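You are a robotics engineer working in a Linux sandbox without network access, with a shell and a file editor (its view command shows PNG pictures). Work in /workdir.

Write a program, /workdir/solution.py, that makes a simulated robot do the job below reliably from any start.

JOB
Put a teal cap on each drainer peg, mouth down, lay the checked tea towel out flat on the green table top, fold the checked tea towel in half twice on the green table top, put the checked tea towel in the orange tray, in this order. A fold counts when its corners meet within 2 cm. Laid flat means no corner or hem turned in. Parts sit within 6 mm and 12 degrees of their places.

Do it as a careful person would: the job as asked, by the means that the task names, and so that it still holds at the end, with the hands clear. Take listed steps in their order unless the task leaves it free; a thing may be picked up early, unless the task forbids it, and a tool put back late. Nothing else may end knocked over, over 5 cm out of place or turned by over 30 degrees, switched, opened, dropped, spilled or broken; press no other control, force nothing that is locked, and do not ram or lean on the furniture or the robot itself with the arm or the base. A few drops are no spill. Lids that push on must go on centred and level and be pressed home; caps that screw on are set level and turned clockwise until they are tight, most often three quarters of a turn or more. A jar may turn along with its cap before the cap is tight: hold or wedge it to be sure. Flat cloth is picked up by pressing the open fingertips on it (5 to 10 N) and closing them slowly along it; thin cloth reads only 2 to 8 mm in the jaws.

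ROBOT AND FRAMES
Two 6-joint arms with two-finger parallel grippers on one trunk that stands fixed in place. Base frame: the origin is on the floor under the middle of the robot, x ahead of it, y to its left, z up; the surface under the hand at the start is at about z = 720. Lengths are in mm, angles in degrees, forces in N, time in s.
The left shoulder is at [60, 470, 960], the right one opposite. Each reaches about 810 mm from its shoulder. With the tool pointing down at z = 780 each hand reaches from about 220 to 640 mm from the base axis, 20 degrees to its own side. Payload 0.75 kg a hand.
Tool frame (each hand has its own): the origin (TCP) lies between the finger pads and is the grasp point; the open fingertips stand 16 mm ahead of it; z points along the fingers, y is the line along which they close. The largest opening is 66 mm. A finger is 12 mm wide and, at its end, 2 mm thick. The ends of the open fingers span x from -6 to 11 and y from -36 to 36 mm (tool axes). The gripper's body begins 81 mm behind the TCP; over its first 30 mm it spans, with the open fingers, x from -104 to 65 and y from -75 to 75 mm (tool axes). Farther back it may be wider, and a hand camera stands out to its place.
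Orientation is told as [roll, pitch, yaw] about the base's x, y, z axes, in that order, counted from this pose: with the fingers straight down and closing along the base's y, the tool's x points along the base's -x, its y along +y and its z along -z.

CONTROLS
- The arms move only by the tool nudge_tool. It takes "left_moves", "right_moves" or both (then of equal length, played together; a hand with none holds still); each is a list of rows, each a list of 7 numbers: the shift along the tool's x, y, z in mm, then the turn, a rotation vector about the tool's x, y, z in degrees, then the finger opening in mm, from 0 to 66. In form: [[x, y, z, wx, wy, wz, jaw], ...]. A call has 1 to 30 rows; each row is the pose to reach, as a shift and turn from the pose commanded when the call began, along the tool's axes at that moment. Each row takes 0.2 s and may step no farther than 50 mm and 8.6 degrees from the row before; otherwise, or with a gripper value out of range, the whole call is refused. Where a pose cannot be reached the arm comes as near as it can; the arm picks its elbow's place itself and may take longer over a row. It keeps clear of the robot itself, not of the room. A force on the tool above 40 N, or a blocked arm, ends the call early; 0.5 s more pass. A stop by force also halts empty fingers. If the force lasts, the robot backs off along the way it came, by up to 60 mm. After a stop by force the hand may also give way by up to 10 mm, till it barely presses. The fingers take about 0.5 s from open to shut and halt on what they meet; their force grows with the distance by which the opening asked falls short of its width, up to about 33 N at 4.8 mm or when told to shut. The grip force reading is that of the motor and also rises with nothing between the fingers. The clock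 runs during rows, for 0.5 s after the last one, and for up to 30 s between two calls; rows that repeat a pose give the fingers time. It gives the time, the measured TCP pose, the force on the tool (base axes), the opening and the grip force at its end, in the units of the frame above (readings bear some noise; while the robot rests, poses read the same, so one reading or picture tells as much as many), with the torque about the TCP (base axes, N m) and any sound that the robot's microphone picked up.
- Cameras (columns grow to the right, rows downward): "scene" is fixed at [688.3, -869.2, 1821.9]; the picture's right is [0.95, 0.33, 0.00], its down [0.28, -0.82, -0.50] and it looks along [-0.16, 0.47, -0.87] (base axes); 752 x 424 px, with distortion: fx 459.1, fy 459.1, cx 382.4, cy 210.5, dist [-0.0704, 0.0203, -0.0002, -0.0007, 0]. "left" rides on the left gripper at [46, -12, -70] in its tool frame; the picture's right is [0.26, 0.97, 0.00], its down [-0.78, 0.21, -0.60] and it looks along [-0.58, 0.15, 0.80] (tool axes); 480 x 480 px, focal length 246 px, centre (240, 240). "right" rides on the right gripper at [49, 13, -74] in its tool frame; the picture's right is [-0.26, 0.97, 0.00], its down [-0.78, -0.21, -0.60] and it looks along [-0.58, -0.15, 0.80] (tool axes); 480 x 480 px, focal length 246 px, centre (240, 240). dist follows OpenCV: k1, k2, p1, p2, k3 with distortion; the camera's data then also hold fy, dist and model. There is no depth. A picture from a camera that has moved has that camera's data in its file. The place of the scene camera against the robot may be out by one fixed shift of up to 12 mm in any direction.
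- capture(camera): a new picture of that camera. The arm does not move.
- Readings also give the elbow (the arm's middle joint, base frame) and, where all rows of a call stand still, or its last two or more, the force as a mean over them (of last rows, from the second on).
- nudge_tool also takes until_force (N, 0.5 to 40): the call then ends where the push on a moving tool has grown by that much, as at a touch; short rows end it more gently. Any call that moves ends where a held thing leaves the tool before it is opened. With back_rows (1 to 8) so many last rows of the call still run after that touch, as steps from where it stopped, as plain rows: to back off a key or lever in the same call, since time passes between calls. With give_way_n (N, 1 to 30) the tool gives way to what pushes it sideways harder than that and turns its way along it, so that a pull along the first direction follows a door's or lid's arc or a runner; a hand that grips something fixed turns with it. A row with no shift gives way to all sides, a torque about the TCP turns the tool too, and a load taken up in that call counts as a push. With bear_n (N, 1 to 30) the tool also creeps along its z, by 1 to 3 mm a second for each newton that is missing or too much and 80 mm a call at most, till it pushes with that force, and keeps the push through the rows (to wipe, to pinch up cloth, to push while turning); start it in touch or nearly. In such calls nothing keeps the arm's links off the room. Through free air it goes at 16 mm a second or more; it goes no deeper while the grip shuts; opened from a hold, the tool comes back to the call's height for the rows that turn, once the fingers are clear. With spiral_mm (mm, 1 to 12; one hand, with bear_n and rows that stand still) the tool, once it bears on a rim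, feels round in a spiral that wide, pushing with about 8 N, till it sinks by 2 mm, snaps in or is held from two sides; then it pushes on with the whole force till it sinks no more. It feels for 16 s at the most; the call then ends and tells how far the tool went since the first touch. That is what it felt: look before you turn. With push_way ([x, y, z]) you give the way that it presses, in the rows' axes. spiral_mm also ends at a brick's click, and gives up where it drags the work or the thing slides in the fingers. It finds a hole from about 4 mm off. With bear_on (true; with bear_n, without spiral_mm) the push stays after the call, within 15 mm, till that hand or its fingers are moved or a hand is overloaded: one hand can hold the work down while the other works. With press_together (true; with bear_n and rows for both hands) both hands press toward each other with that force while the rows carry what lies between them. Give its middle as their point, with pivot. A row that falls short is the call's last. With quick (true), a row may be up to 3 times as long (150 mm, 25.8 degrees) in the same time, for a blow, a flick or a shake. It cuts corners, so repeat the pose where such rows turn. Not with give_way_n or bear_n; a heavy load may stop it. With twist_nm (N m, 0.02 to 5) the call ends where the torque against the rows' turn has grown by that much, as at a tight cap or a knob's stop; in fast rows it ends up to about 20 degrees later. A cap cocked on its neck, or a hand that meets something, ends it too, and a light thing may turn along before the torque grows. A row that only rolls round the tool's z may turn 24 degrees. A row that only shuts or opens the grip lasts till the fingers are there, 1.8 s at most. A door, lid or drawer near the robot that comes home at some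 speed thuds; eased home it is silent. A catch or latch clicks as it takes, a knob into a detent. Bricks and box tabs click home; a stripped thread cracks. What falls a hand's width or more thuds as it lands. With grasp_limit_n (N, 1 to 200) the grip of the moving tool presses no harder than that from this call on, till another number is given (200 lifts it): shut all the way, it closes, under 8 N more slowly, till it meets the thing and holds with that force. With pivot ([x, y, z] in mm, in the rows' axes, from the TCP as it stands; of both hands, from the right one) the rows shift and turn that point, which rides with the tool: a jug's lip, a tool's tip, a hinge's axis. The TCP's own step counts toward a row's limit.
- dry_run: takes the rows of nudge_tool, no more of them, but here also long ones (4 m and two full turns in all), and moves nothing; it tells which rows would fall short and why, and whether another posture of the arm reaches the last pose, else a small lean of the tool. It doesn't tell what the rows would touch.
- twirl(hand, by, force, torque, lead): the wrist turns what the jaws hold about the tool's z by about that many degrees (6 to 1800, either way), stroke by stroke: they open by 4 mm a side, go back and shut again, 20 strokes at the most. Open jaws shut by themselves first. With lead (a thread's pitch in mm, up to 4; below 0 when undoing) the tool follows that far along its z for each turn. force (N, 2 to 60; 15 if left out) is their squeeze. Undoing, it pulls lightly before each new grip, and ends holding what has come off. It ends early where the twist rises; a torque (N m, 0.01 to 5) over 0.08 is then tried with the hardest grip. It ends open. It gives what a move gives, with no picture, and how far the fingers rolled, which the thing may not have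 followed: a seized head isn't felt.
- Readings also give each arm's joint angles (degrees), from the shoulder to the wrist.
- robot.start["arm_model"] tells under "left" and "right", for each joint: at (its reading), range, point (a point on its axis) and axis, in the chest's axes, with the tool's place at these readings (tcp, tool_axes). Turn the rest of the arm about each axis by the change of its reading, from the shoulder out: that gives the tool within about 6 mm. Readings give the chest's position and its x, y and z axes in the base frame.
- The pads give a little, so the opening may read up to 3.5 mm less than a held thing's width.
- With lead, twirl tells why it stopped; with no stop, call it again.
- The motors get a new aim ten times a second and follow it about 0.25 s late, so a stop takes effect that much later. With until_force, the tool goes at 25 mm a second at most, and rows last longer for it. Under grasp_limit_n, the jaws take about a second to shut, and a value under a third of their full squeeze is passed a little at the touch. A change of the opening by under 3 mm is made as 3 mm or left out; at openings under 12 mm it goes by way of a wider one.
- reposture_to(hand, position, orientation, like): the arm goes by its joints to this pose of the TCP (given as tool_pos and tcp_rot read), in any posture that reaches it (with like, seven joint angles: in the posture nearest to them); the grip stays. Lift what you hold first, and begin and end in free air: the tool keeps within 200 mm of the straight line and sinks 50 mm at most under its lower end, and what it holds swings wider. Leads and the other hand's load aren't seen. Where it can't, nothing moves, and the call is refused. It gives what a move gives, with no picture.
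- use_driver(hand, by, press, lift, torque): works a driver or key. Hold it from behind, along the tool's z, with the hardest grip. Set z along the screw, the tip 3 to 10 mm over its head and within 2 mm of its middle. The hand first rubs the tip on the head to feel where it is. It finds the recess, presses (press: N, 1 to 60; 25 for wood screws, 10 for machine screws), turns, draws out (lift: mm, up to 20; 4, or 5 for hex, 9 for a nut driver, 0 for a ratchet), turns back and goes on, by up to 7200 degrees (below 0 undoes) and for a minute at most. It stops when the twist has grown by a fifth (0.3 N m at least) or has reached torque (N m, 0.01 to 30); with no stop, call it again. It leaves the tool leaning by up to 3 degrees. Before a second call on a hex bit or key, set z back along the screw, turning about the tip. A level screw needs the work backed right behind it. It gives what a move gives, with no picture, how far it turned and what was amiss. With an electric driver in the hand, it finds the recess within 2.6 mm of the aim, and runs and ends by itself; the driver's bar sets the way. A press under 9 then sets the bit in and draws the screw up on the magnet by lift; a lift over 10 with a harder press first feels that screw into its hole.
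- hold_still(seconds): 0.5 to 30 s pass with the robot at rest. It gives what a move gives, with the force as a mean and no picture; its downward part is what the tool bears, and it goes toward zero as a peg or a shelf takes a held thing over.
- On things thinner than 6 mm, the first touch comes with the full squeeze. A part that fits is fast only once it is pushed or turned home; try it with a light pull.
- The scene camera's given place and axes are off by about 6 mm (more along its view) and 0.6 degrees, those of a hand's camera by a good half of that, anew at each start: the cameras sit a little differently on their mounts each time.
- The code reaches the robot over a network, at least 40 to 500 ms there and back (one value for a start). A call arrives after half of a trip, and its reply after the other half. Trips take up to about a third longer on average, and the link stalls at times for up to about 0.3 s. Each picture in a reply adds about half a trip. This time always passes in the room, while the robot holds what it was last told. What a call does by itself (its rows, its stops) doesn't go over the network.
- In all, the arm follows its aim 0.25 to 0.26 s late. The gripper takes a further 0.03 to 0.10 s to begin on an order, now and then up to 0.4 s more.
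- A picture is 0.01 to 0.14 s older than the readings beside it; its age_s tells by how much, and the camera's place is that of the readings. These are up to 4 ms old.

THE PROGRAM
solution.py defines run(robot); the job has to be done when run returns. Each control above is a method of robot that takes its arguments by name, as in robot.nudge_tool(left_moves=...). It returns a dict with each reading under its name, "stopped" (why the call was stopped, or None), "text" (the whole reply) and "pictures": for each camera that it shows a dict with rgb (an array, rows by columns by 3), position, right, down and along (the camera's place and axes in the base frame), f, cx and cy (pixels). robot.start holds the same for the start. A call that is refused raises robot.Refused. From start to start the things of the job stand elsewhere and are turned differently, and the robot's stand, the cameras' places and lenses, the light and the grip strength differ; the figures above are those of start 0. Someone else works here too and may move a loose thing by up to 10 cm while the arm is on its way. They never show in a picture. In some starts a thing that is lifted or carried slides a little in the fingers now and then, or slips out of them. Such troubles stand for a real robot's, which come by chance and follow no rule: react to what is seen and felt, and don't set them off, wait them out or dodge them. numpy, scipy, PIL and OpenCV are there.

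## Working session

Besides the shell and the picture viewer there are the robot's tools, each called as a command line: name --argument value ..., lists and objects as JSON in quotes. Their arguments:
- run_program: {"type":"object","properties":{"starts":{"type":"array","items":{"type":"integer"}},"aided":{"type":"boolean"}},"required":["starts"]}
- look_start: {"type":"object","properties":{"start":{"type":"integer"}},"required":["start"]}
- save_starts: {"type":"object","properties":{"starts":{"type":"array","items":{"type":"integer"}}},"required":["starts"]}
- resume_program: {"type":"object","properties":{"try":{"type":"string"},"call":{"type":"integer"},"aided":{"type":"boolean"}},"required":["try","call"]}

Start 0 reads:
time_s: 0.0
left_tool_pos: [287.9, -9.3, 995.1]
left_tcp_rot: [1.3, 0.6, -0.3]
left_ft_force: [0.1, 0.4, -0.9]
left_moment: [-0.04, -0.02, 0.01]
left_width: 66.0
left_gripper_force: 0.0
left_joint angles: [64.6, 40.2, 0.0, 41.4, 0.0, 99.9, 64.2]
left_elbow: [163.1, 254.0, 1151.1]
right_tool_pos: [319.4, -399.6, 1017.2]
right_tcp_rot: [-0.3, 1.0, 0.1]
right_ft_force: [-0.2, -0.4, -0.7]
right_moment: [0.0, -0.02, 0.0]
right_width: 66.0
right_gripper_force: 0.2
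right_joint angles: [15.1, -15.7, 0.0, 114.9, 0.0, 81.9, 15.0]
right_elbow: [36.9, -476.1, 1265.1]
chest position: [-0.2, -0.0, 959.9]
chest axes: [[1.0, 0.0, 0.0], [0.0, 1.0, 0.0], [0.0, 0.0, 1.0]]
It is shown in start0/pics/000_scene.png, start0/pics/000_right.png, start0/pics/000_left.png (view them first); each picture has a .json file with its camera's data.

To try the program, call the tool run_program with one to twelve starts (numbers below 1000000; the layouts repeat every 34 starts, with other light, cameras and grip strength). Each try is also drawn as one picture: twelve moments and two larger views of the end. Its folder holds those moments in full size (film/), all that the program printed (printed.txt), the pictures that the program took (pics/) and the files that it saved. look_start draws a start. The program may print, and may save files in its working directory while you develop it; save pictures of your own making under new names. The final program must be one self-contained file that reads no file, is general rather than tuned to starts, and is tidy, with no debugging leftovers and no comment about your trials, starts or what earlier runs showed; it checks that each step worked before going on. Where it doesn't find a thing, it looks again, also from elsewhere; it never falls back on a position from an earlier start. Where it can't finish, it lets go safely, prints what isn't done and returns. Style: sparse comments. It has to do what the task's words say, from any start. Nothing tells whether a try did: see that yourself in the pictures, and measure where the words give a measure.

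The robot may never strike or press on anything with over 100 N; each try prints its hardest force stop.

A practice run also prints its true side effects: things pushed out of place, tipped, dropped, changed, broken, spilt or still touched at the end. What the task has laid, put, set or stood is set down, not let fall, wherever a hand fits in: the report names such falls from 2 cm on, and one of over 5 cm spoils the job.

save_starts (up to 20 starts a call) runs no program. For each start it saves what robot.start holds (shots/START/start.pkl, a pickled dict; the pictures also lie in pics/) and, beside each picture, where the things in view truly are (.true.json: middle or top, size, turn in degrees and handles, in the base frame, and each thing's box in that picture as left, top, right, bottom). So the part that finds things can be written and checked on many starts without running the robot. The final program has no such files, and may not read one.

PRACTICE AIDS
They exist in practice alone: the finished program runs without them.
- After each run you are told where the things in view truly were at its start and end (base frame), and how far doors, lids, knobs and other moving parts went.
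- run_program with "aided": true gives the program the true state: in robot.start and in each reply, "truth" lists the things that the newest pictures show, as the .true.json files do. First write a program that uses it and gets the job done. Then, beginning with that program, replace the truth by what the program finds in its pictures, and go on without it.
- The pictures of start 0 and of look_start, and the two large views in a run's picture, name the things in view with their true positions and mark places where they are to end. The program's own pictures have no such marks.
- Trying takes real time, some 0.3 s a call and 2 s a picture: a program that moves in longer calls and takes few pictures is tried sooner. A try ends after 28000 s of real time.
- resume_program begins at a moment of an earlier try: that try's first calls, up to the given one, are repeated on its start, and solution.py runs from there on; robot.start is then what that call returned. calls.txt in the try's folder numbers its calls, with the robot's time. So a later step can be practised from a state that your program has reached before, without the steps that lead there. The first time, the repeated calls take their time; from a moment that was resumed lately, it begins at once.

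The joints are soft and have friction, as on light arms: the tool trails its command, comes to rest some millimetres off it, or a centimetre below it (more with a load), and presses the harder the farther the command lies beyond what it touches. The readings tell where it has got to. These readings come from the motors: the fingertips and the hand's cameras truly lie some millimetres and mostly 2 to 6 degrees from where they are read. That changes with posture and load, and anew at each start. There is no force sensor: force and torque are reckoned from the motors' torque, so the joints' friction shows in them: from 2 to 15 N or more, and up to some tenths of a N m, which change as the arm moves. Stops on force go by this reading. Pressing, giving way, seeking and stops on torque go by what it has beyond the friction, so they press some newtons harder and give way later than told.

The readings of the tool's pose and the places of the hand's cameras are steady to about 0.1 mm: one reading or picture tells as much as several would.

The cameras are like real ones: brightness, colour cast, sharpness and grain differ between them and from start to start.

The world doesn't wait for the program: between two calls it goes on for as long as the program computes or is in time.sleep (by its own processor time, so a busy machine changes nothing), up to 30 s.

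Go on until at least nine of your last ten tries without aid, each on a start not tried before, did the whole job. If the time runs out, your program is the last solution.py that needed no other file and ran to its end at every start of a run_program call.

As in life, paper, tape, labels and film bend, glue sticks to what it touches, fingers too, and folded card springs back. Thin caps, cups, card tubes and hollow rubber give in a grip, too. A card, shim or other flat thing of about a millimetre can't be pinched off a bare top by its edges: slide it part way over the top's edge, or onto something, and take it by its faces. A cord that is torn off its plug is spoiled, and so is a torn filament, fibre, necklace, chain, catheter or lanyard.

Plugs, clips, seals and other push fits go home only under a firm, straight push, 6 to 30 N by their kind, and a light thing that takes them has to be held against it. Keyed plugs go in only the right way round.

```bash
cd /workdir; ls -laR . | head -50; cat start0/pics/*.json; nproc; free -g; python3 -c "import numpy, scipy, cv2, PIL, sys; print(sys.version, numpy.__version__, scipy.__version__, cv2.__version__, PIL.__version__)"; pip list 2>/dev/null
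```

```text
.:
total 16
drwxr-xr-x  4 agent agent 4096 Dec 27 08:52 .
drwxr-xr-x 22 root  root  4096 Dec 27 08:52 ..
drwxr-xr-x  2 agent agent 4096 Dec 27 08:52 pics
drwxr-xr-x  3 agent agent 4096 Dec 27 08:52 start0

./pics:
total 8
drwxr-xr-x 2 agent agent 4096 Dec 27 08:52 .
drwxr-xr-x 4 agent agent 4096 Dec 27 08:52 ..

./start0:
total 12
drwxr-xr-x 3 agent agent 4096 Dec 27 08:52 .
drwxr-xr-x 4 agent agent 4096 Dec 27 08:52 ..
drwxr-xr-x 2 agent agent 4096 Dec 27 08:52 pics

./start0/pics:
total 1104
drwxr-xr-x 2 agent agent   4096 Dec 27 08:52 .
drwxr-xr-x 3 agent agent   4096 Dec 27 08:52 ..
-rw-r--r-- 1 agent agent    193 Jan  1  1970 000_left.json
-rw-r--r-- 1 agent agent 290542 Jan  1  1970 000_left.png
-rw-r--r-- 1 agent agent    198 Jan  1  1970 000_right.json
-rw-r--r-- 1 agent agent 351981 Jan  1  1970 000_right.png
-rw-r--r-- 1 agent agent    275 Jan  1  1970 000_scene.json
-rw-r--r-- 1 agent agent 465986 Jan  1  1970 000_scene.png
{"position": [242.3, -23.0, 1065.1], "right": [-0.2515, 0.9675, 0.0252], "down": [0.783, 0.1881, 0.593], "along": [0.569, 0.1689, -0.8048], "f": 245.7, "cx": 240.0, "cy": 240.0, "age_s": 0.028}{"position": [271.2, -386.6, 1092.9], "right": [0.2536, 0.9673, -0.0082], "down": [0.7866, -0.2013, 0.5838], "along": [0.563, -0.1545, -0.8119], "f": 245.7, "cx": 240.0, "cy": 240.0, "age_s": 0.036}{"position": [688.3, -869.2, 1821.9], "right": [0.9456, 0.3253, 0.0], "down": [0.2821, -0.8201, -0.4979], "along": [-0.162, 0.4708, -0.8672], "f": 459.1, "cx": 382.4, "cy": 210.5, "fy": 459.1, "dist": [-0.0704, 0.0203, -0.0002, -0.0007, 0], "model": "radial", "age_s": 0.059}2
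               total        used        free      shared  buff/cache   available
Mem:               3           0           3           0           0           3
Swap:              0           0           0
3.13.15 (main, Aug  5 2026, 12:25:43) [GCC 15.3.0] 2.3.5 1.16.1 4.12.0 12.3.0
```

View /workdir/start0/pics/000_scene.png

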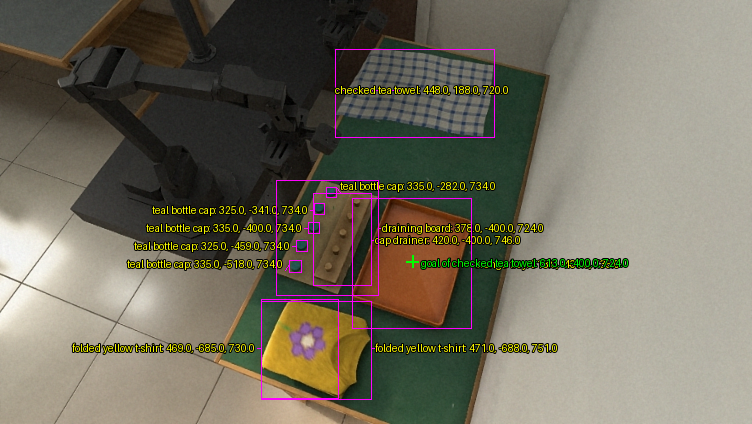

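View /workdir/start0/pics/000_right.png

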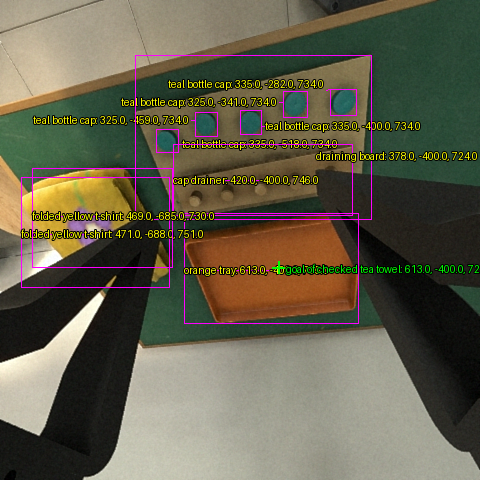

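View /workdir/start0/pics/000_left.png

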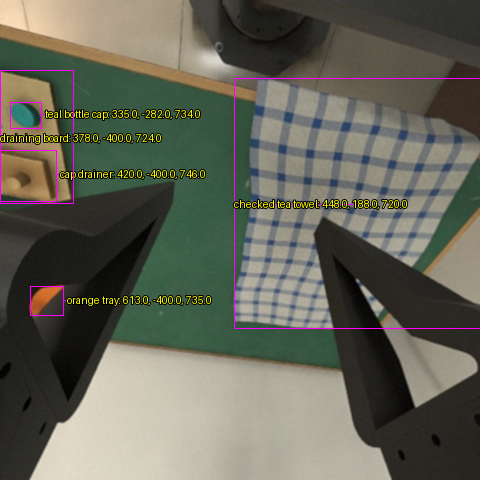

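save_starts --starts '[0,1,2,3,4,5,6,7,8,9,10,11,12,13,14,15,16,17,18,19]'

```text
shots/0: start.pkl, pics/000_scene.true.json, pics/000_right.true.json, pics/000_left.true.json
shots/1: start.pkl, pics/000_scene.true.json, pics/000_right.true.json, pics/000_left.true.json
shots/2: start.pkl, pics/000_scene.true.json, pics/000_right.true.json, pics/000_left.true.json
shots/3: start.pkl, pics/000_scene.true.json, pics/000_right.true.json, pics/000_left.true.json
shots/4: start.pkl, pics/000_scene.true.json, pics/000_right.true.json, pics/000_left.true.json
shots/5: start.pkl, pics/000_scene.true.json, pics/000_right.true.json, pics/000_left.true.json
shots/6: start.pkl, pics/000_scene.true.json, pics/000_right.true.json, pics/000_left.true.json
shots/7: start.pkl, pics/000_scene.true.json, pics/000_right.true.json, pics/000_left.true.json
shots/8: start.pkl, pics/000_scene.true.json, pics/000_right.true.json, pics/000_left.true.json
shots/9: start.pkl, pics/000_scene.true.json, pics/000_right.true.json, pics/000_left.true.json
shots/10: start.pkl, pics/000_scene.true.json, pics/000_right.true.json, pics/000_left.true.json
shots/11: start.pkl, pics/000_scene.true.json, pics/000_right.true.json, pics/000_left.true.json
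shots/12: start.pkl, pics/000_scene.true.json, pics/000_right.true.json, pics/000_left.true.json
shots/13: start.pkl, pics/000_scene.true.json, pics/000_right.true.json, pics/000_left.true.json
shots/14: start.pkl, pics/000_scene.true.json, pics/000_right.true.json, pics/000_left.true.json
shots/15: start.pkl, pics/000_scene.true.json, pics/000_right.true.json, pics/000_left.true.json
shots/16: start.pkl, pics/000_scene.true.json, pics/000_right.true.json, pics/000_left.true.json
shots/17: start.pkl, pics/000_scene.true.json, pics/000_right.true.json, pics/000_left.true.json
shots/18: start.pkl, pics/000_scene.true.json, pics/000_right.true.json, pics/000_left.true.json
shots/19: start.pkl, pics/000_scene.true.json, pics/000_right.true.json, pics/000_left.true.json
```

save_starts --starts '[20,21,22,23,24,25,26,27,28,29,30,31,32,33]'

```text
shots/20: start.pkl, pics/000_scene.true.json, pics/000_right.true.json, pics/000_left.true.json
shots/21: start.pkl, pics/000_scene.true.json, pics/000_right.true.json, pics/000_left.true.json
shots/22: start.pkl, pics/000_scene.true.json, pics/000_right.true.json, pics/000_left.true.json
shots/23: start.pkl, pics/000_scene.true.json, pics/000_right.true.json, pics/000_left.true.json
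shots/24: start.pkl, pics/000_scene.true.json, pics/000_right.true.json, pics/000_left.true.json
shots/25: start.pkl, pics/000_scene.true.json, pics/000_right.true.json, pics/000_left.true.json
shots/26: start.pkl, pics/000_scene.true.json, pics/000_right.true.json, pics/000_left.true.json
shots/27: start.pkl, pics/000_scene.true.json, pics/000_right.true.json, pics/000_left.true.json
shots/28: start.pkl, pics/000_scene.true.json, pics/000_right.true.json, pics/000_left.true.json
shots/29: start.pkl, pics/000_scene.true.json, pics/000_right.true.json, pics/000_left.true.json
shots/30: start.pkl, pics/000_scene.true.json, pics/000_right.true.json, pics/000_left.true.json
shots/31: start.pkl, pics/000_scene.true.json, pics/000_right.true.json, pics/000_left.true.json
shots/32: start.pkl, pics/000_scene.true.json, pics/000_right.true.json, pics/000_left.true.json
shots/33: start.pkl, pics/000_scene.true.json, pics/000_right.true.json, pics/000_left.true.json
```

```bash
cd /workdir; cat shots/0/pics/000_scene.true.json; echo; python3 -c "
import pickle,pprint
s=pickle.load(open('shots/0/start.pkl','rb'))
for k,v in s.items():
    if k=='pictures':
        for c,p in v.items(): print(c,{a:(b if a!='rgb' else b.shape) for a,b in p.items()})
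    else: print(k, v)
"
mkdir -p v
python3 -c "
from PIL import Image, ImageDraw
for g in range(6):
    im=Image.new('RGB',(752*2,424*3))
    for i in range(6):
        n=g*6+i
        if n>33: break
        p=Image.open(f'shots/{n}/pics/000_scene.png'); ImageDraw.Draw(p).text((5,5),str(n),fill=(255,0,0),font_size=24)
        im.paste(p,((i%2)*752,(i//2)*424))
    im.save(f'v/m{g}.png')
"
```

```text
{"time_s": 0.0, "things": [{"name": "teal bottle cap", "centre": [335.0, -518.0, 734.0], "size": [28.0, 28.0, 13.0], "yaw": -90.0, "tilt": 0, "foot_top_z": [728.0, 741.0], "box": [289, 260, 301, 272]}, {"name": "teal bottle cap", "centre": [325.0, -459.0, 734.0], "size": [28.0, 28.0, 13.0], "yaw": -40.0, "tilt": 0, "foot_top_z": [728.0, 741.0], "box": [296, 240, 307, 251]}, {"name": "teal bottle cap", "centre": [335.0, -400.0, 734.0], "size": [28.0, 28.0, 13.0], "yaw": 10.0, "tilt": 0, "foot_top_z": [728.0, 741.0], "box": [308, 222, 319, 233]}, {"name": "teal bottle cap", "centre": [325.0, -341.0, 734.0], "size": [28.0, 28.0, 13.0], "yaw": 60.0, "tilt": 0, "foot_top_z": [728.0, 741.0], "box": [314, 203, 324, 214]}, {"name": "teal bottle cap", "centre": [335.0, -282.0, 734.0], "size": [28.0, 28.0, 13.0], "yaw": 110.0, "tilt": 0, "foot_top_z": [728.0, 741.0], "box": [326, 187, 336, 197]}, {"name": "checked tea towel", "centre": [448.0, 188.0, 720.0], "corners": [[234.0, -5.0, 716.0], [691.0, 62.0, 722.0], [657.0, 376.0, 721.0], [230.0, 308.0, 678.0]], "top_z": 724.0, "own_corners": [[234.0, -5.0, 716.0], [691.0, 62.0, 722.0], [657.0, 376.0, 721.0], [230.0, 308.0, 678.0]], "lies_open": 1.0, "box": [335, 49, 494, 137]}, {"name": "green table top", "top": [548.0, -200.0, 720.0], "size": [1180.0, 580.0], "yaw": -90.0}, {"name": "orange tray", "top": [613.0, -400.0, 724.0], "size":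 [218.0, 288.0], "yaw": 0.0}, {"name": "cap drainer", "centre": [420.0, -400.0, 746.0], "size": [60.0, 260.0, 36.0], "yaw": 0.0, "tilt": 0, "foot_top_z": [728.0, 764.0], "box": [313, 193, 371, 285]}, {"name": "draining board", "centre": [378.0, -400.0, 724.0], "size": [170.0, 300.0, 8.0], "yaw": 0.0, "tilt": 0, "foot_top_z": [720.0, 728.0], "box": [276, 180, 378, 295]}, {"name": "orange tray", "centre": [613.0, -400.0, 735.0], "size": [230.0, 300.0, 30.0], "yaw": 0.0, "tilt": 0, "foot_top_z": [720.0, 750.0], "box": [352, 198, 471, 328]}, {"name": "folded yellow t-shirt", "centre": [471.0, -688.0, 751.0], "size": [189.0, 229.0, 21.0], "yaw": -89.0, "tilt": 0, "foot_top_z": [741.0, 762.0], "box": [261, 301, 371, 399]}, {"name": "folded yellow t-shirt", "centre": [469.0, -685.0, 730.0], "size": [189.0, 229.0, 21.0], "yaw": -91.0, "tilt": 0, "foot_top_z": [718.0, 742.0], "box": [261, 299, 338, 398]}]}
stopped None
text time_s: 0.0
left_tool_pos: [287.9, -9.3, 995.1]
left_tcp_rot: [1.3, 0.6, -0.3]
left_ft_force: [0.1, 0.4, -0.9]
left_moment: [-0.04, -0.02, 0.01]
left_width: 66.0
left_gripper_force: 0.0
left_joint angles: [64.6, 40.2, 0.0, 41.4, 0.0, 99.9, 64.2]
left_elbow: [163.1, 254.0, 1151.1]
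right_tool_pos: [319.4, -399.6, 1017.2]
right_tcp_rot: [-0.3, 1.0, 0.1]
right_ft_force: [-0.2, -0.4, -0.7]
right_moment: [0.0, -0.02, 0.0]
right_width: 66.0
right_gripper_force: 0.2
right_joint angles: [15.1, -15.7, 0.0, 114.9, 0.0, 81.9, 15.0]
right_elbow: [36.9, -476.1, 1265.1]
chest position: [-0.2, -0.0, 959.9]
chest axes: [[1.0, 0.0, 0.0], [0.0, 1.0, 0.0], [0.0, 0.0, 1.0]]
time_s 0.0
left_tool_pos [287.9, -9.3, 995.1]
left_tcp_rot [1.3, 0.6, -0.3]
left_ft_force [0.1, 0.4, -0.9]
left_moment [-0.04, -0.02, 0.01]
left_width 66.0
left_gripper_force 0.0
left_joint angles [64.6, 40.2, 0.0, 41.4, 0.0, 99.9, 64.2]
left_elbow [163.1, 254.0, 1151.1]
right_tool_pos [319.4, -399.6, 1017.2]
right_tcp_rot [-0.3, 1.0, 0.1]
right_ft_force [-0.2, -0.4, -0.7]
right_moment [0.0, -0.02, 0.0]
right_width 66.0
right_gripper_force 0.2
right_joint angles [15.1, -15.7, 0.0, 114.9, 0.0, 81.9, 15.0]
right_elbow [36.9, -476.1, 1265.1]
chest position [-0.2, -0.0, 959.9]
chest axes [[1.0, 0.0, 0.0], [0.0, 1.0, 0.0], [0.0, 0.0, 1.0]]
scene {'position': array([ 688.3, -869.2, 1821.9]), 'right': array([0.9456, 0.3253, 0.    ]), 'down': array([ 0.2821, -0.8201, -0.4979]), 'along': array([-0.162 ,  0.4708, -0.8672]), 'f': 459.1, 'cx': 382.4, 'cy': 210.5, 'fy': 459.1, 'dist': array([-0.0704,  0.0203, -0.0002, -0.0007,  0.    ]), 'model': 'radial', 'age_s': 0.059, 'rgb': (424, 752, 3)}
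right {'position': array([ 271.2, -386.6, 1092.9]), 'right': array([ 0.2536,  0.9673, -0.0082]), 'down': array([ 0.7866, -0.2013,  0.5838]), 'along': array([ 0.563 , -0.1545, -0.8119]), 'f': 245.7, 'cx': 240.0, 'cy': 240.0, 'age_s': 0.036, 'rgb': (480, 480, 3)}
left {'position': array([ 242.3,  -23. , 1065.1]), 'right': array([-0.2515,  0.9675,  0.0252]), 'down': array([0.783 , 0.1881, 0.593 ]), 'along': array([ 0.569 ,  0.1689, -0.8048]), 'f': 245.7, 'cx': 240.0, 'cy': 240.0, 'age_s': 0.028, 'rgb': (480, 480, 3)}
arm_model {'left': {'at': [64.58, 40.18, 0.0, 41.38, 0.01, 99.88, 64.25], 'range': [[-175.0, 175.0], [-104.0, 70.0], [0.0, 0.0], [2.0, 178.0], [-175.0, 175.0], [-105.0, 126.0], [-175.0, 175.0]], 'point': [[60.0, 470.0, -48.1], [60.0, 470.0, 0.0], [60.0, 470.0, 0.0], [162.6, 254.1, 190.8], [247.6, 75.4, 220.1], [290.0, -13.9, 234.8], [288.9, -11.5, 130.1]], 'axis': [[0.0, 0.0, -1.0], [0.9031, 0.4293, 0.0], [0.0, 0.0, 0.0], [0.9031, 0.4293, 0.0], [-0.4247, 0.8934, -0.1468], [0.9032, 0.4293, -0.0001], [0.0109, -0.0227, 0.9997]], 'slides': [False, False, False, False, False, False, False], 'tcp': [287.9, -9.4, 35.1], 'tool_axes': [[-0.9999, 0.0048, 0.0102], [0.005, 0.9997, 0.0226], [-0.0101, 0.0227, -0.9997]]}, 'right': {'at': [15.15, -15.67, 0.0, 114.88, 0.02, 81.87, 14.99], 'range': [[-175.0, 175.0], [-104.0, 70.0], [0.0, 0.0], [2.0, 178.0], [-175.0, 175.0], [-105.0, 126.0], [-175.0, 175.0]], 'point': [[60.0, -470.0, -48.0], [60.0, -470.0, 0.0], [60.0, -470.0, 0.0], [37.1, -476.2, 304.9], [227.7, -424.6, 272.9], [323.0, -398.8, 256.9], [321.1, -399.3, 152.2]], 'axis': [[0.0, 0.0, 1.0], [-0.2613, 0.9653, 0.0], [0.0, 0.0, 0.0], [-0.2613, 0.9653, 0.0], [0.9528, 0.2579, -0.1601], [-0.2612, 0.9653, 0.0004], [-0.0183, -0.0045, -0.9998]], 'slides': [False, False, False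, False, False, False, False], 'tcp': [319.4, -399.7, 57.2], 'tool_axes': [[-0.9998, -0.0019, 0.0175], [-0.002, 1.0, -0.0045], [-0.0175, -0.0045, -0.9998]]}}
```

View /workdir/v/m0.png

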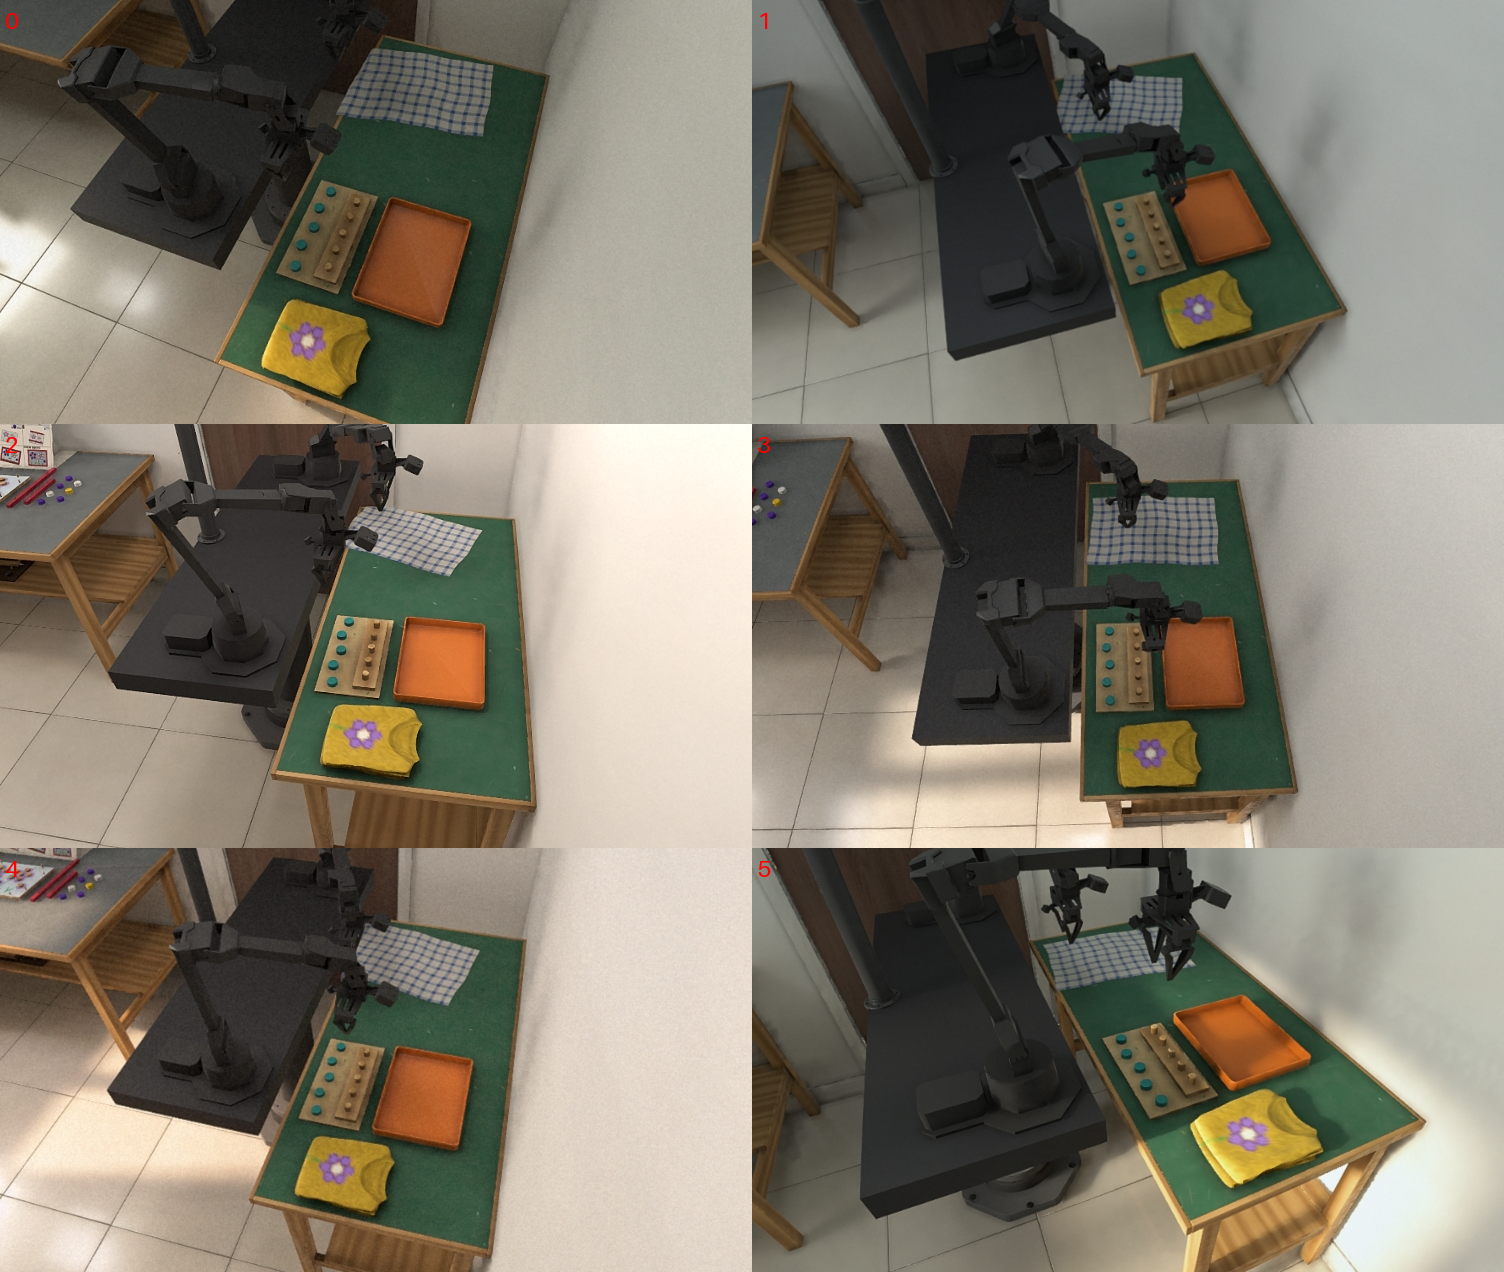

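View /workdir/v/m1.png

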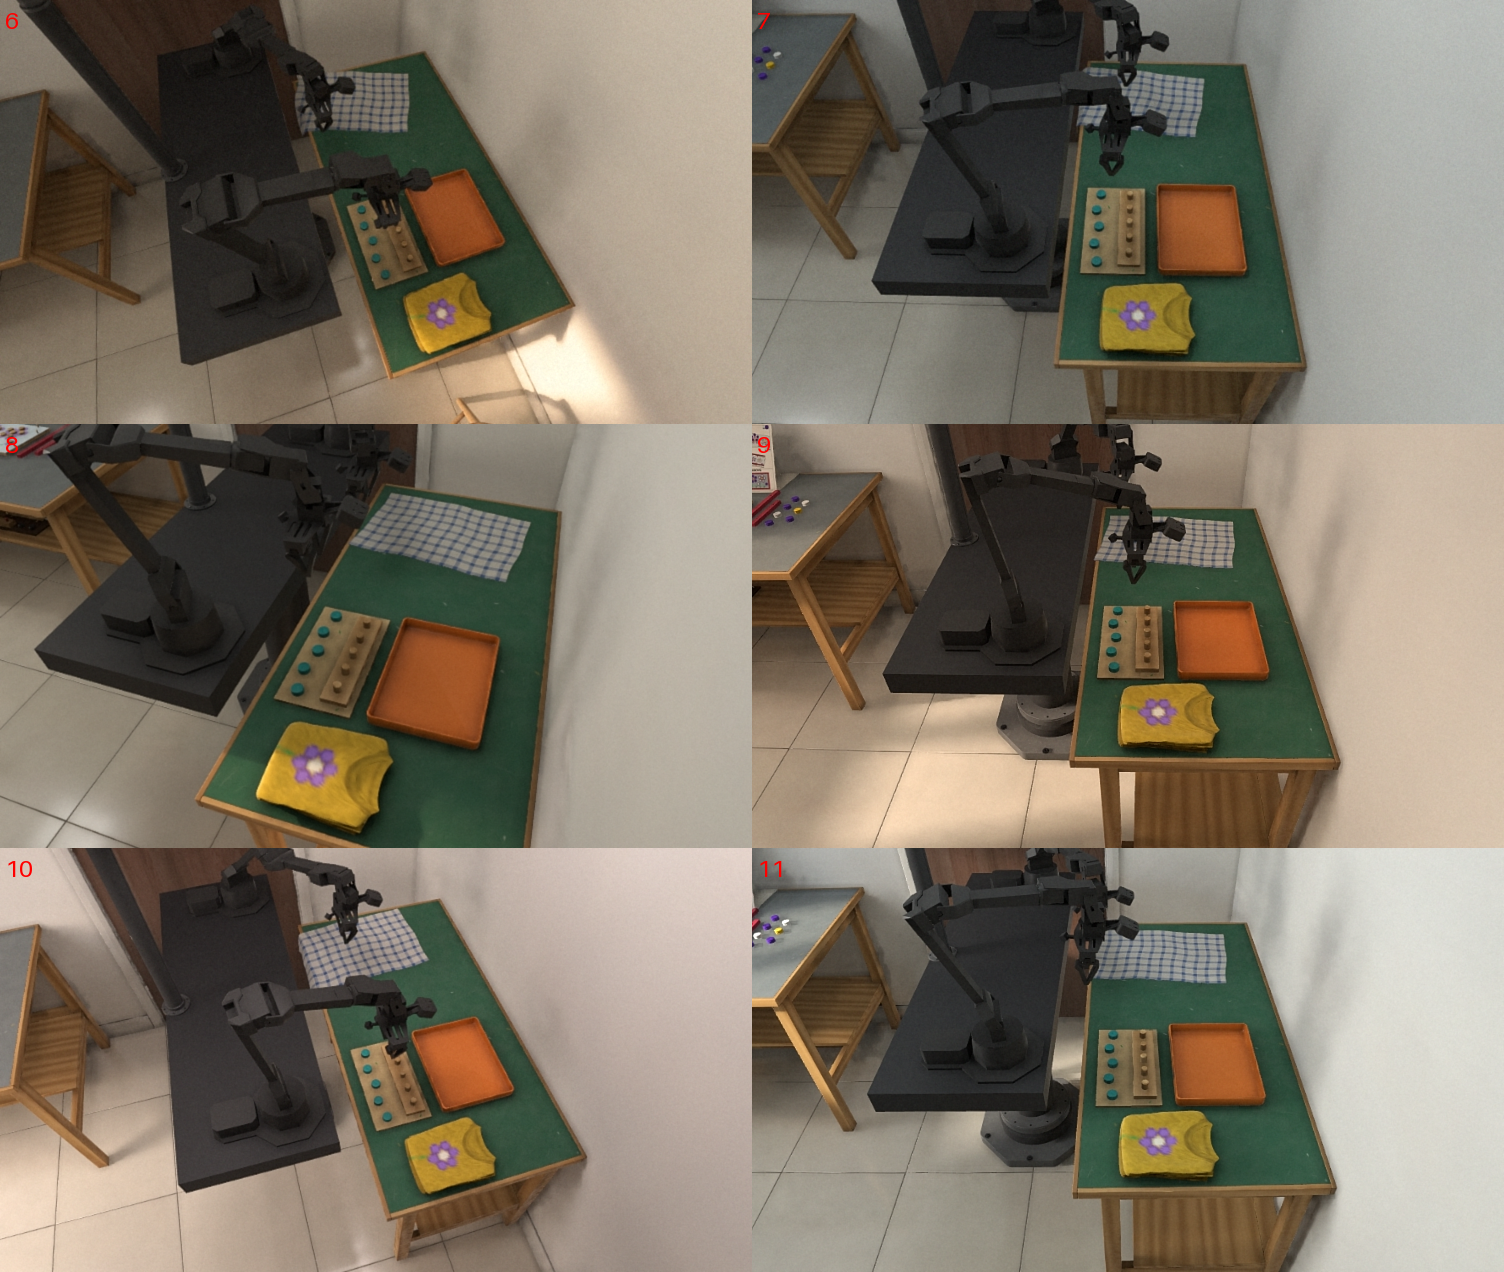

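```bash
cd /workdir; python3 -c "
import json,pickle
for n in range(34):
    t=json.load(open(f'shots/{n}/pics/000_scene.true.json'))['things']
    s=pickle.load(open(f'shots/{n}/start.pkl','rb'))
    print('==',n,'L',s['left_tool_pos'],'R',s['right_tool_pos'],'sh',s['arm_model']['left']['point'][1],s['chest position'])
    o=''
    for x in t:
        nm=x['name']
        if 'towel' in nm: print('  towel',[[int(a) for a in c] for c in x['corners']],x['top_z'],x['lies_open'])
        elif 'cap' in nm and 'teal' in nm: o+=' c%d,%d,%d'%(*x['centre'][:2],x['tilt'])
        elif 'shirt' in nm: pass
        elif 'top' in x and 'table' in nm: o+=' TAB%s %s'%(x['top'],x['yaw'])
        elif 'centre' in x: o+=' %s%s %s'%(nm[:9],[int(a) for a in x['centre']],x['yaw'])
    print('  ',o)
"
```

```text
== 0 L [287.9, -9.3, 995.1] R [319.4, -399.6, 1017.2] sh [60.0, 470.0, 0.0] [-0.2, -0.0, 959.9]
  towel [[234, -5, 716], [691, 62, 722], [657, 376, 721], [230, 308, 678]] 724.0 1.0
    c335,-518,0 c325,-459,0 c335,-400,0 c325,-341,0 c335,-282,0 TAB[548.0, -200.0, 720.0] -90.0 cap drain[420, -400, 746] 0.0 draining [378, -400, 724] 0.0 orange tr[613, -400, 735] 0.0
== 1 L [288.0, -2.9, 938.2] R [375.9, -402.2, 972.3] sh [60.0, 470.0, 0.0] [0.1, -0.0, 960.0]
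  towel [[573, 13, 722], [690, 307, 721], [254, 462, 721], [165, 168, 673]] 725.0 1.0
    c285,-468,0 c275,-409,0 c285,-350,0 c275,-291,0 c285,-232,0 cap drain[370, -350, 746] 0.0 draining [328, -350, 724] 0.0 orange tr[563, -350, 735] 0.0
== 2 L [352.6, 11.5, 1007.4] R [272.4, -355.9, 997.2] sh [60.0, 470.0, 0.0] [0.2, -0.1, 960.0]
  towel [[566, 47, 722], [672, 346, 721], [231, 474, 698], [177, 176, 689]] 725.0 1.0
    c285,-468,0 c275,-409,0 c285,-350,0 c275,-291,0 c285,-232,0 TAB[498.0, -150.0, 720.0] -90.0 cap drain[370, -350, 746] 0.0 draining [328, -350, 724] 0.0 orange tr[563, -350, 735] 0.0
== 3 L [352.0, 15.7, 992.8] R [400.5, -415.3, 1011.3] sh [60.0, 470.0, 0.0] [-0.1, 0.1, 960.1]
  towel [[667, 34, 722], [687, 349, 721], [224, 362, 721], [204, 46, 721]] 723.0 1.0
    c285,-468,0 c275,-409,0 c285,-350,0 c275,-291,0 c285,-232,0 TAB[498.0, -150.0, 720.0] -90.0 cap drain[370, -350, 746] 0.0 draining [328, -350, 724] 0.0 orange tr[563, -350, 735] 0.0
== 4 L [285.5, -28.3, 937.3] R [363.6, -347.7, 981.9] sh [60.0, 470.0, 0.0] [-0.2, -0.2, 959.8]
  towel [[569, 32, 722], [635, 342, 721], [182, 421, 712], [183, 100, 708]] 725.0 0.97
    c285,-468,0 c275,-409,0 c285,-350,0 c275,-291,0 c285,-232,0 TAB[498.0, -150.0, 720.0] -90.0 cap drain[370, -350, 746] 0.0 draining [328, -350, 724] 0.0 orange tr[563, -350, 735] 0.0
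== 5 L [283.6, -46.1, 937.3] R [349.7, -475.1, 1048.9] sh [60.0, 470.0, 0.0] [0.2, -0.1, 960.0]
  towel [[710, -9, 722], [748, 305, 721], [286, 343, 721], [249, 29, 721]] 723.0 1.0
    c335,-518,0 c325,-459,0 c335,-400,0 c325,-341,0 c335,-282,0 TAB[548.0, -200.0, 720.0] -90.0 cap drain[420, -400, 746] 0.0 draining [378, -400, 724] 0.0 orange tr[613, -400, 735] 0.0
== 6 L [283.0, -49.5, 936.7] R [337.5, -453.5, 1018.6] sh [60.0, 470.0, 0.0] [-0.1, -0.1, 959.9]
  towel [[604, -11, 722], [721, 284, 721], [285, 425, 694], [227, 133, 681]] 725.0 1.0
    c335,-518,0 c325,-459,0 c335,-400,0 c325,-341,0 c335,-282,0 cap drain[420, -400, 746] 0.0 draining [378, -400, 724] 0.0 orange tr[613, -400, 735] 0.0
== 7 L [352.1, 12.7, 976.9] R [333.6, -397.1, 1043.6] sh [60.0, 470.0, 0.0] [0.0, 0.1, 959.9]
  towel [[579, 36, 722], [630, 348, 721], [179, 406, 704], [184, 87, 699]] 725.0 0.98
    c285,-468,0 c275,-409,0 c285,-350,0 c275,-291,0 c285,-232,0 TAB[498.0, -150.0, 720.0] -90.0 cap drain[370, -350, 746] 0.0 draining [328, -350, 724] 0.0 orange tr[563, -350, 735] 0.0
== 8 L [286.8, -20.5, 937.3] R [301.4, -349.7, 989.8] sh [60.0, 470.0, 0.0] [0.1, 0.0, 960.1]
  towel [[666, 37, 722], [705, 351, 721], [244, 391, 721], [205, 77, 721]] 723.0 1.0
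    c285,-468,0 c275,-409,0 c285,-350,0 c275,-291,0 c285,-232,0 TAB[498.0, -150.0, 720.0] -90.0 cap drain[370, -350, 746] 0.0 draining [328, -350, 724] 0.0 orange tr[563, -350, 735] 0.0
== 9 L [287.1, -20.4, 982.2] R [339.2, -375.1, 968.6] sh [60.0, 470.0, 0.0] [-0.1, -0.1, 960.1]
  towel [[652, 20, 722], [691, 334, 721], [230, 374, 721], [191, 60, 721]] 723.0 1.0
    c285,-468,0 c275,-409,0 c285,-350,0 c275,-291,0 c285,-232,0 TAB[498.0, -150.0, 720.0] -90.0 cap drain[370, -350, 746] 0.0 draining [328, -350, 724] 0.0 orange tr[563, -350, 735] 0.0
== 10 L [352.8, 4.9, 981.2] R [362.8, -441.2, 981.1] sh [60.0, 470.0, 0.0] [-0.1, -0.0, 960.0]
  towel [[227, 19, 700], [678, 68, 722], [656, 384, 721], [234, 333, 673]] 724.0 1.0
    c335,-518,0 c325,-459,0 c335,-400,0 c325,-341,0 c335,-282,0 TAB[548.0, -200.0, 720.0] -90.0 cap drain[420, -400, 746] 0.0 draining [378, -400, 724] 0.0 orange tr[613, -400, 735] 0.0
== 11 L [283.8, -45.9, 937.0] R [283.0, -403.7, 1038.8] sh [60.0, 470.0, 0.0] [0.0, 0.2, 959.9]
  towel [[706, -8, 722], [741, 306, 721], [280, 340, 721], [245, 26, 721]] 723.0 1.0
    c335,-518,0 c325,-459,0 c335,-400,0 c325,-341,0 c335,-282,0 TAB[548.0, -200.0, 720.0] -90.0 draining [378, -400, 724] 0.0 cap drain[420, -400, 746] 0.0
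== 12 L [284.2, -40.6, 937.3] R [317.9, -406.8, 975.5] sh [60.0, 470.0, 0.0] [-0.1, 0.1, 959.9]
  towel [[609, -48, 722], [684, 260, 721], [233, 351, 712], [233, 30, 701]] 726.0 0.97
    c335,-518,0 c325,-459,0 c335,-400,0 c325,-341,0 c335,-282,0 TAB[548.0, -200.0, 720.0] -90.0 draining [378, -400, 724] 0.0 cap drain[420, -400, 746] 0.0 orange tr[613, -400, 735] 0.0
== 13 L [282.3, -50.9, 937.0] R [368.4, -423.4, 998.6] sh [60.0, 470.0, 0.0] [-0.1, 0.1, 960.0]
  towel [[179, -12, 688], [619, 20, 722], [609, 337, 721], [185, 303, 674]] 724.0 0.99
    c285,-518,0 c275,-459,0 c285,-400,0 c275,-341,0 c285,-282,0 TAB[498.0, -200.0, 720.0] -90.0 cap drain[370, -400, 746] 0.0 draining [328, -400, 724] 0.0 orange tr[563, -400, 735] 0.0
== 14 L [287.9, -7.8, 977.1] R [325.1, -414.0, 1021.9] sh [60.0, 470.0, 0.0] [-0.1, 0.0, 959.9]
  towel [[266, -20, 721], [723, 53, 722], [684, 367, 721], [228, 293, 715]] 723.0 1.0
    c335,-518,0 c325,-459,0 c335,-400,0 c325,-341,0 c335,-282,0 TAB[548.0, -200.0, 720.0] -90.0 cap drain[420, -400, 746] 0.0 draining [378, -400, 724] 0.0 orange tr[613, -400, 735] 0.0
== 15 L [287.3, -1.6, 937.6] R [373.9, -463.9, 1022.7] sh [60.0, 470.0, 0.0] [0.1, 0.1, 959.9]
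  towel [[240, 15, 721], [701, 50, 722], [689, 366, 721], [228, 331, 721]] 723.0 1.0
    c285,-468,0 c275,-409,0 c285,-350,0 c275,-291,0 c285,-232,0 TAB[498.0, -150.0, 720.0] -90.0 cap drain[370, -350, 746] 0.0 draining [328, -350, 724] 0.0 orange tr[563, -350, 735] 0.0
== 16 L [284.6, -42.0, 937.4] R [356.7, -409.4, 972.6] sh [60.0, 470.0, 0.0] [0.0, -0.2, 960.0]
  towel [[604, -55, 722], [715, 241, 721], [275, 386, 721], [232, 68, 709]] 726.0 1.0
    c335,-518,0 c325,-459,0 c335,-400,0 c325,-341,0 c335,-282,0 TAB[548.0, -200.0, 720.0] -90.0 cap drain[420, -400, 746] 0.0 draining [378, -400, 724] 0.0 orange tr[613, -400, 735] 0.0
== 17 L [288.0, -10.9, 985.8] R [370.6, -443.8, 1052.0] sh [60.0, 470.0, 0.0] [-0.0, 0.1, 960.0]
  towel [[272, -33, 721], [734, -6, 722], [727, 310, 721], [265, 283, 721]] 723.0 1.0
    c335,-518,0 c325,-459,0 c335,-400,0 c325,-341,0 c335,-282,0 TAB[548.0, -200.0, 720.0] -90.0 cap drain[420, -400, 746] 0.0 draining [378, -400, 724] 0.0 orange tr[613, -400, 735] 0.0
== 18 L [286.0, -28.0, 937.3] R [323.8, -406.3, 977.0] sh [60.0, 470.0, 0.0] [0.1, -0.2, 959.7]
  towel [[660, -51, 722], [694, 263, 721], [234, 296, 717], [223, -17, 681]] 725.0 1.0
    c335,-518,0 c325,-459,0 c335,-400,0 c325,-341,0 c335,-282,0 TAB[548.0, -200.0, 720.0] -90.0 cap drain[420, -400, 746] 0.0 draining [378, -400, 724] 0.0 orange tr[613, -400, 735] 0.0
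== 19 L [287.3, -21.3, 937.9] R [277.2, -385.3, 1065.2] sh [60.0, 470.0, 0.0] [-0.1, 0.0, 960.1]
  towel [[714, 34, 722], [735, 350, 721], [273, 364, 721], [252, 48, 721]] 723.0 1.0
    c335,-518,0 c325,-459,0 c335,-400,0 c325,-341,0 c335,-282,0 TAB[548.0, -200.0, 720.0] -90.0 draining [378, -400, 724] 0.0 cap drain[420, -400, 746] 0.0
== 20 L [287.4, -5.6, 987.8] R [331.0, -420.2, 1031.7] sh [60.0, 470.0, 0.0] [0.1, -0.1, 960.0]
  towel [[213, 72, 721], [671, 133, 722], [641, 448, 721], [183, 387, 718]] 723.0 1.0
    c285,-468,0 c275,-409,0 c285,-350,0 c275,-291,0 c285,-232,0 TAB[498.0, -150.0, 720.0] -90.0 cap drain[370, -350, 746] 0.0 draining [328, -350, 724] 0.0 orange tr[563, -350, 735] 0.0
== 21 L [351.4, 22.8, 986.9] R [329.1, -402.3, 1016.7] sh [60.0, 470.0, 0.0] [0.2, -0.2, 959.8]
  towel [[205, 49, 721], [667, 82, 722], [656, 398, 721], [195, 364, 721]] 723.0 1.0
    c285,-468,0 c275,-409,0 c285,-350,0 c275,-291,0 c285,-232,0 TAB[498.0, -150.0, 720.0] -90.0 cap drain[370, -350, 746] 0.0 draining [328, -350, 724] 0.0 orange tr[563, -350, 735] 0.0
== 22 L [288.1, 3.2, 938.1] R [267.9, -370.7, 968.2] sh [60.0, 470.0, 0.0] [-0.1, -0.0, 959.8]
  towel [[240, 19, 721], [698, 85, 722], [664, 400, 721], [225, 333, 688]] 724.0 1.0
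    c335,-518,0 c325,-459,0 c335,-400,0 c325,-341,0 c335,-282,0 TAB[548.0, -200.0, 720.0] -90.0 draining [378, -400, 724] 0.0 cap drain[420, -400, 746] 0.0 orange tr[613, -400, 735] 0.0
== 23 L [286.5, -23.3, 975.2] R [325.6, -416.3, 1053.8] sh [60.0, 470.0, 0.0] [0.0, -0.1, 959.8]
  towel [[575, 19, 722], [672, 321, 721], [226, 445, 721], [178, 135, 694]] 725.0 1.0
    c285,-468,0 c275,-409,0 c285,-350,0 c275,-291,0 c285,-232,0 TAB[498.0, -150.0, 720.0] -90.0 cap drain[370, -350, 746] 0.0 draining [328, -350, 724] 0.0 orange tr[563, -350, 735] 0.0
== 24 L [286.5, -22.9, 937.1] R [371.6, -415.9, 1004.3] sh [60.0, 470.0, 0.0] [-0.1, 0.0, 959.9]
  towel [[603, -8, 722], [704, 292, 721], [260, 422, 717], [232, 103, 704]] 726.0 0.99
    c335,-518,0 c325,-459,0 c335,-400,0 c325,-341,0 c335,-282,0 TAB[548.0, -200.0, 720.0] -90.0 cap drain[420, -400, 746] 0.0 draining [378, -400, 724] 0.0 orange tr[613, -400, 735] 0.0
== 25 L [288.8, 6.2, 1063.8] R [362.3, -410.0, 985.3] sh [60.0, 470.0, 0.0] [-0.1, -0.1, 960.1]
  towel [[587, 15, 722], [641, 327, 721], [184, 388, 715], [179, 73, 692]] 725.0 1.0
    c285,-468,0 c275,-409,0 c285,-350,0 c275,-291,0 c285,-232,0 TAB[498.0, -150.0, 720.0] -90.0 cap drain[370, -350, 746] 0.0 draining [328, -350, 724] 0.0 orange tr[563, -350, 735] 0.0
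== 26 L [287.6, -2.2, 937.9] R [404.2, -373.4, 1016.4] sh [60.0, 470.0, 0.0] [-0.1, -0.0, 960.0]
  towel [[551, 13, 722], [671, 306, 721], [236, 464, 720], [182, 148, 710]] 725.0 1.0
    c285,-468,0 c275,-409,0 c285,-350,0 c275,-291,0 c285,-232,0 TAB[498.0, -150.0, 720.0] -90.0 cap drain[370, -350, 746] 0.0 draining [328, -350, 724] 0.0 orange tr[563, -350, 735] 0.0
== 27 L [287.7, -15.8, 993.9] R [360.5, -342.9, 1038.2] sh [60.0, 470.0, 0.0] [-0.0, 0.2, 960.1]
  towel [[603, 79, 722], [632, 394, 721], [176, 418, 703], [180, 104, 671]] 724.0 1.0
    c285,-468,0 c275,-409,0 c285,-350,0 c275,-291,0 c285,-232,0 TAB[498.0, -150.0, 720.0] -90.0 cap drain[370, -350, 746] 0.0 draining [328, -350, 724] 0.0 orange tr[563, -350, 735] 0.0
== 28 L [352.0, -3.9, 967.2] R [339.8, -436.4, 985.5] sh [60.0, 470.0, 0.0] [0.2, -0.0, 960.1]
  towel [[268, -24, 721], [727, 38, 722], [696, 353, 721], [237, 291, 720]] 723.0 1.0
    c335,-518,0 c325,-459,0 c335,-400,0 c325,-341,0 c335,-282,0 TAB[548.0, -200.0, 720.0] -90.0 cap drain[420, -400, 746] 0.0 draining [378, -400, 724] 0.0 orange tr[613, -400, 735] 0.0
== 29 L [287.6, -10.0, 937.7] R [320.9, -342.0, 1025.3] sh [60.0, 470.0, 0.0] [-0.1, -0.0, 960.1]
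  towel [[224, 43, 705], [681, 52, 722], [687, 368, 721], [226, 359, 712]] 723.0 1.0
    c335,-518,0 c325,-459,0 c335,-400,0 c325,-341,0 c335,-282,0 TAB[548.0, -200.0, 720.0] -90.0 cap drain[420, -400, 746] 0.0 draining [378, -400, 724] 0.0 orange tr[613, -400, 735] 0.0
== 30 L [288.6, -8.3, 1042.9] R [373.5, -398.8, 1026.3] sh [60.0, 470.0, 0.0] [-0.1, -0.1, 960.2]
  towel [[645, -2, 722], [720, 305, 721], [267, 398, 721], [220, 91, 676]] 724.0 1.0
    c335,-518,0 c325,-459,0 c335,-400,0 c325,-341,0 c335,-282,0 TAB[548.0, -200.0, 720.0] -90.0 cap drain[420, -400, 746] 0.0 draining [378, -400, 724] 0.0 orange tr[613, -400, 735] 0.0
== 31 L [288.0, 0.8, 937.8] R [347.3, -366.0, 972.9] sh [60.0, 470.0, 0.0] [0.0, 0.1, 960.1]
  towel [[639, 66, 722], [701, 376, 721], [245, 450, 721], [182, 140, 720]] 723.0 1.0
    c285,-468,0 c275,-409,0 c285,-350,0 c275,-291,0 c285,-232,0 TAB[498.0, -150.0, 720.0] -90.0 cap drain[370, -350, 746] 0.0 draining [328, -350, 724] 0.0 orange tr[563, -350, 735] 0.0
== 32 L [286.9, -28.5, 975.5] R [321.6, -455.5, 1034.3] sh [60.0, 470.0, 0.0] [0.1, -0.0, 960.1]
  towel [[230, 24, 715], [691, 43, 722], [690, 359, 721], [229, 340, 715]] 723.0 1.0
    c335,-518,0 c325,-459,0 c335,-400,0 c325,-341,0 c335,-282,0 TAB[548.0, -200.0, 720.0] -90.0 cap drain[420, -400, 746] 0.0 draining [378, -400, 724] 0.0 orange tr[613, -400, 735] 0.0
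== 33 L [287.2, -14.8, 937.4] R [336.9, -444.9, 978.1] sh [60.0, 470.0, 0.0] [-0.1, -0.2, 960.0]
  towel [[654, -58, 722], [719, 252, 721], [262, 330, 721], [219, 21, 683]] 724.0 1.0
    c335,-518,0 c325,-459,0 c335,-400,0 c325,-341,0 c335,-282,0 TAB[548.0, -200.0, 720.0] -90.0 cap drain[420, -400, 746] 0.0 draining [378, -400, 724] 0.0 orange tr[613, -400, 735] 0.0
```

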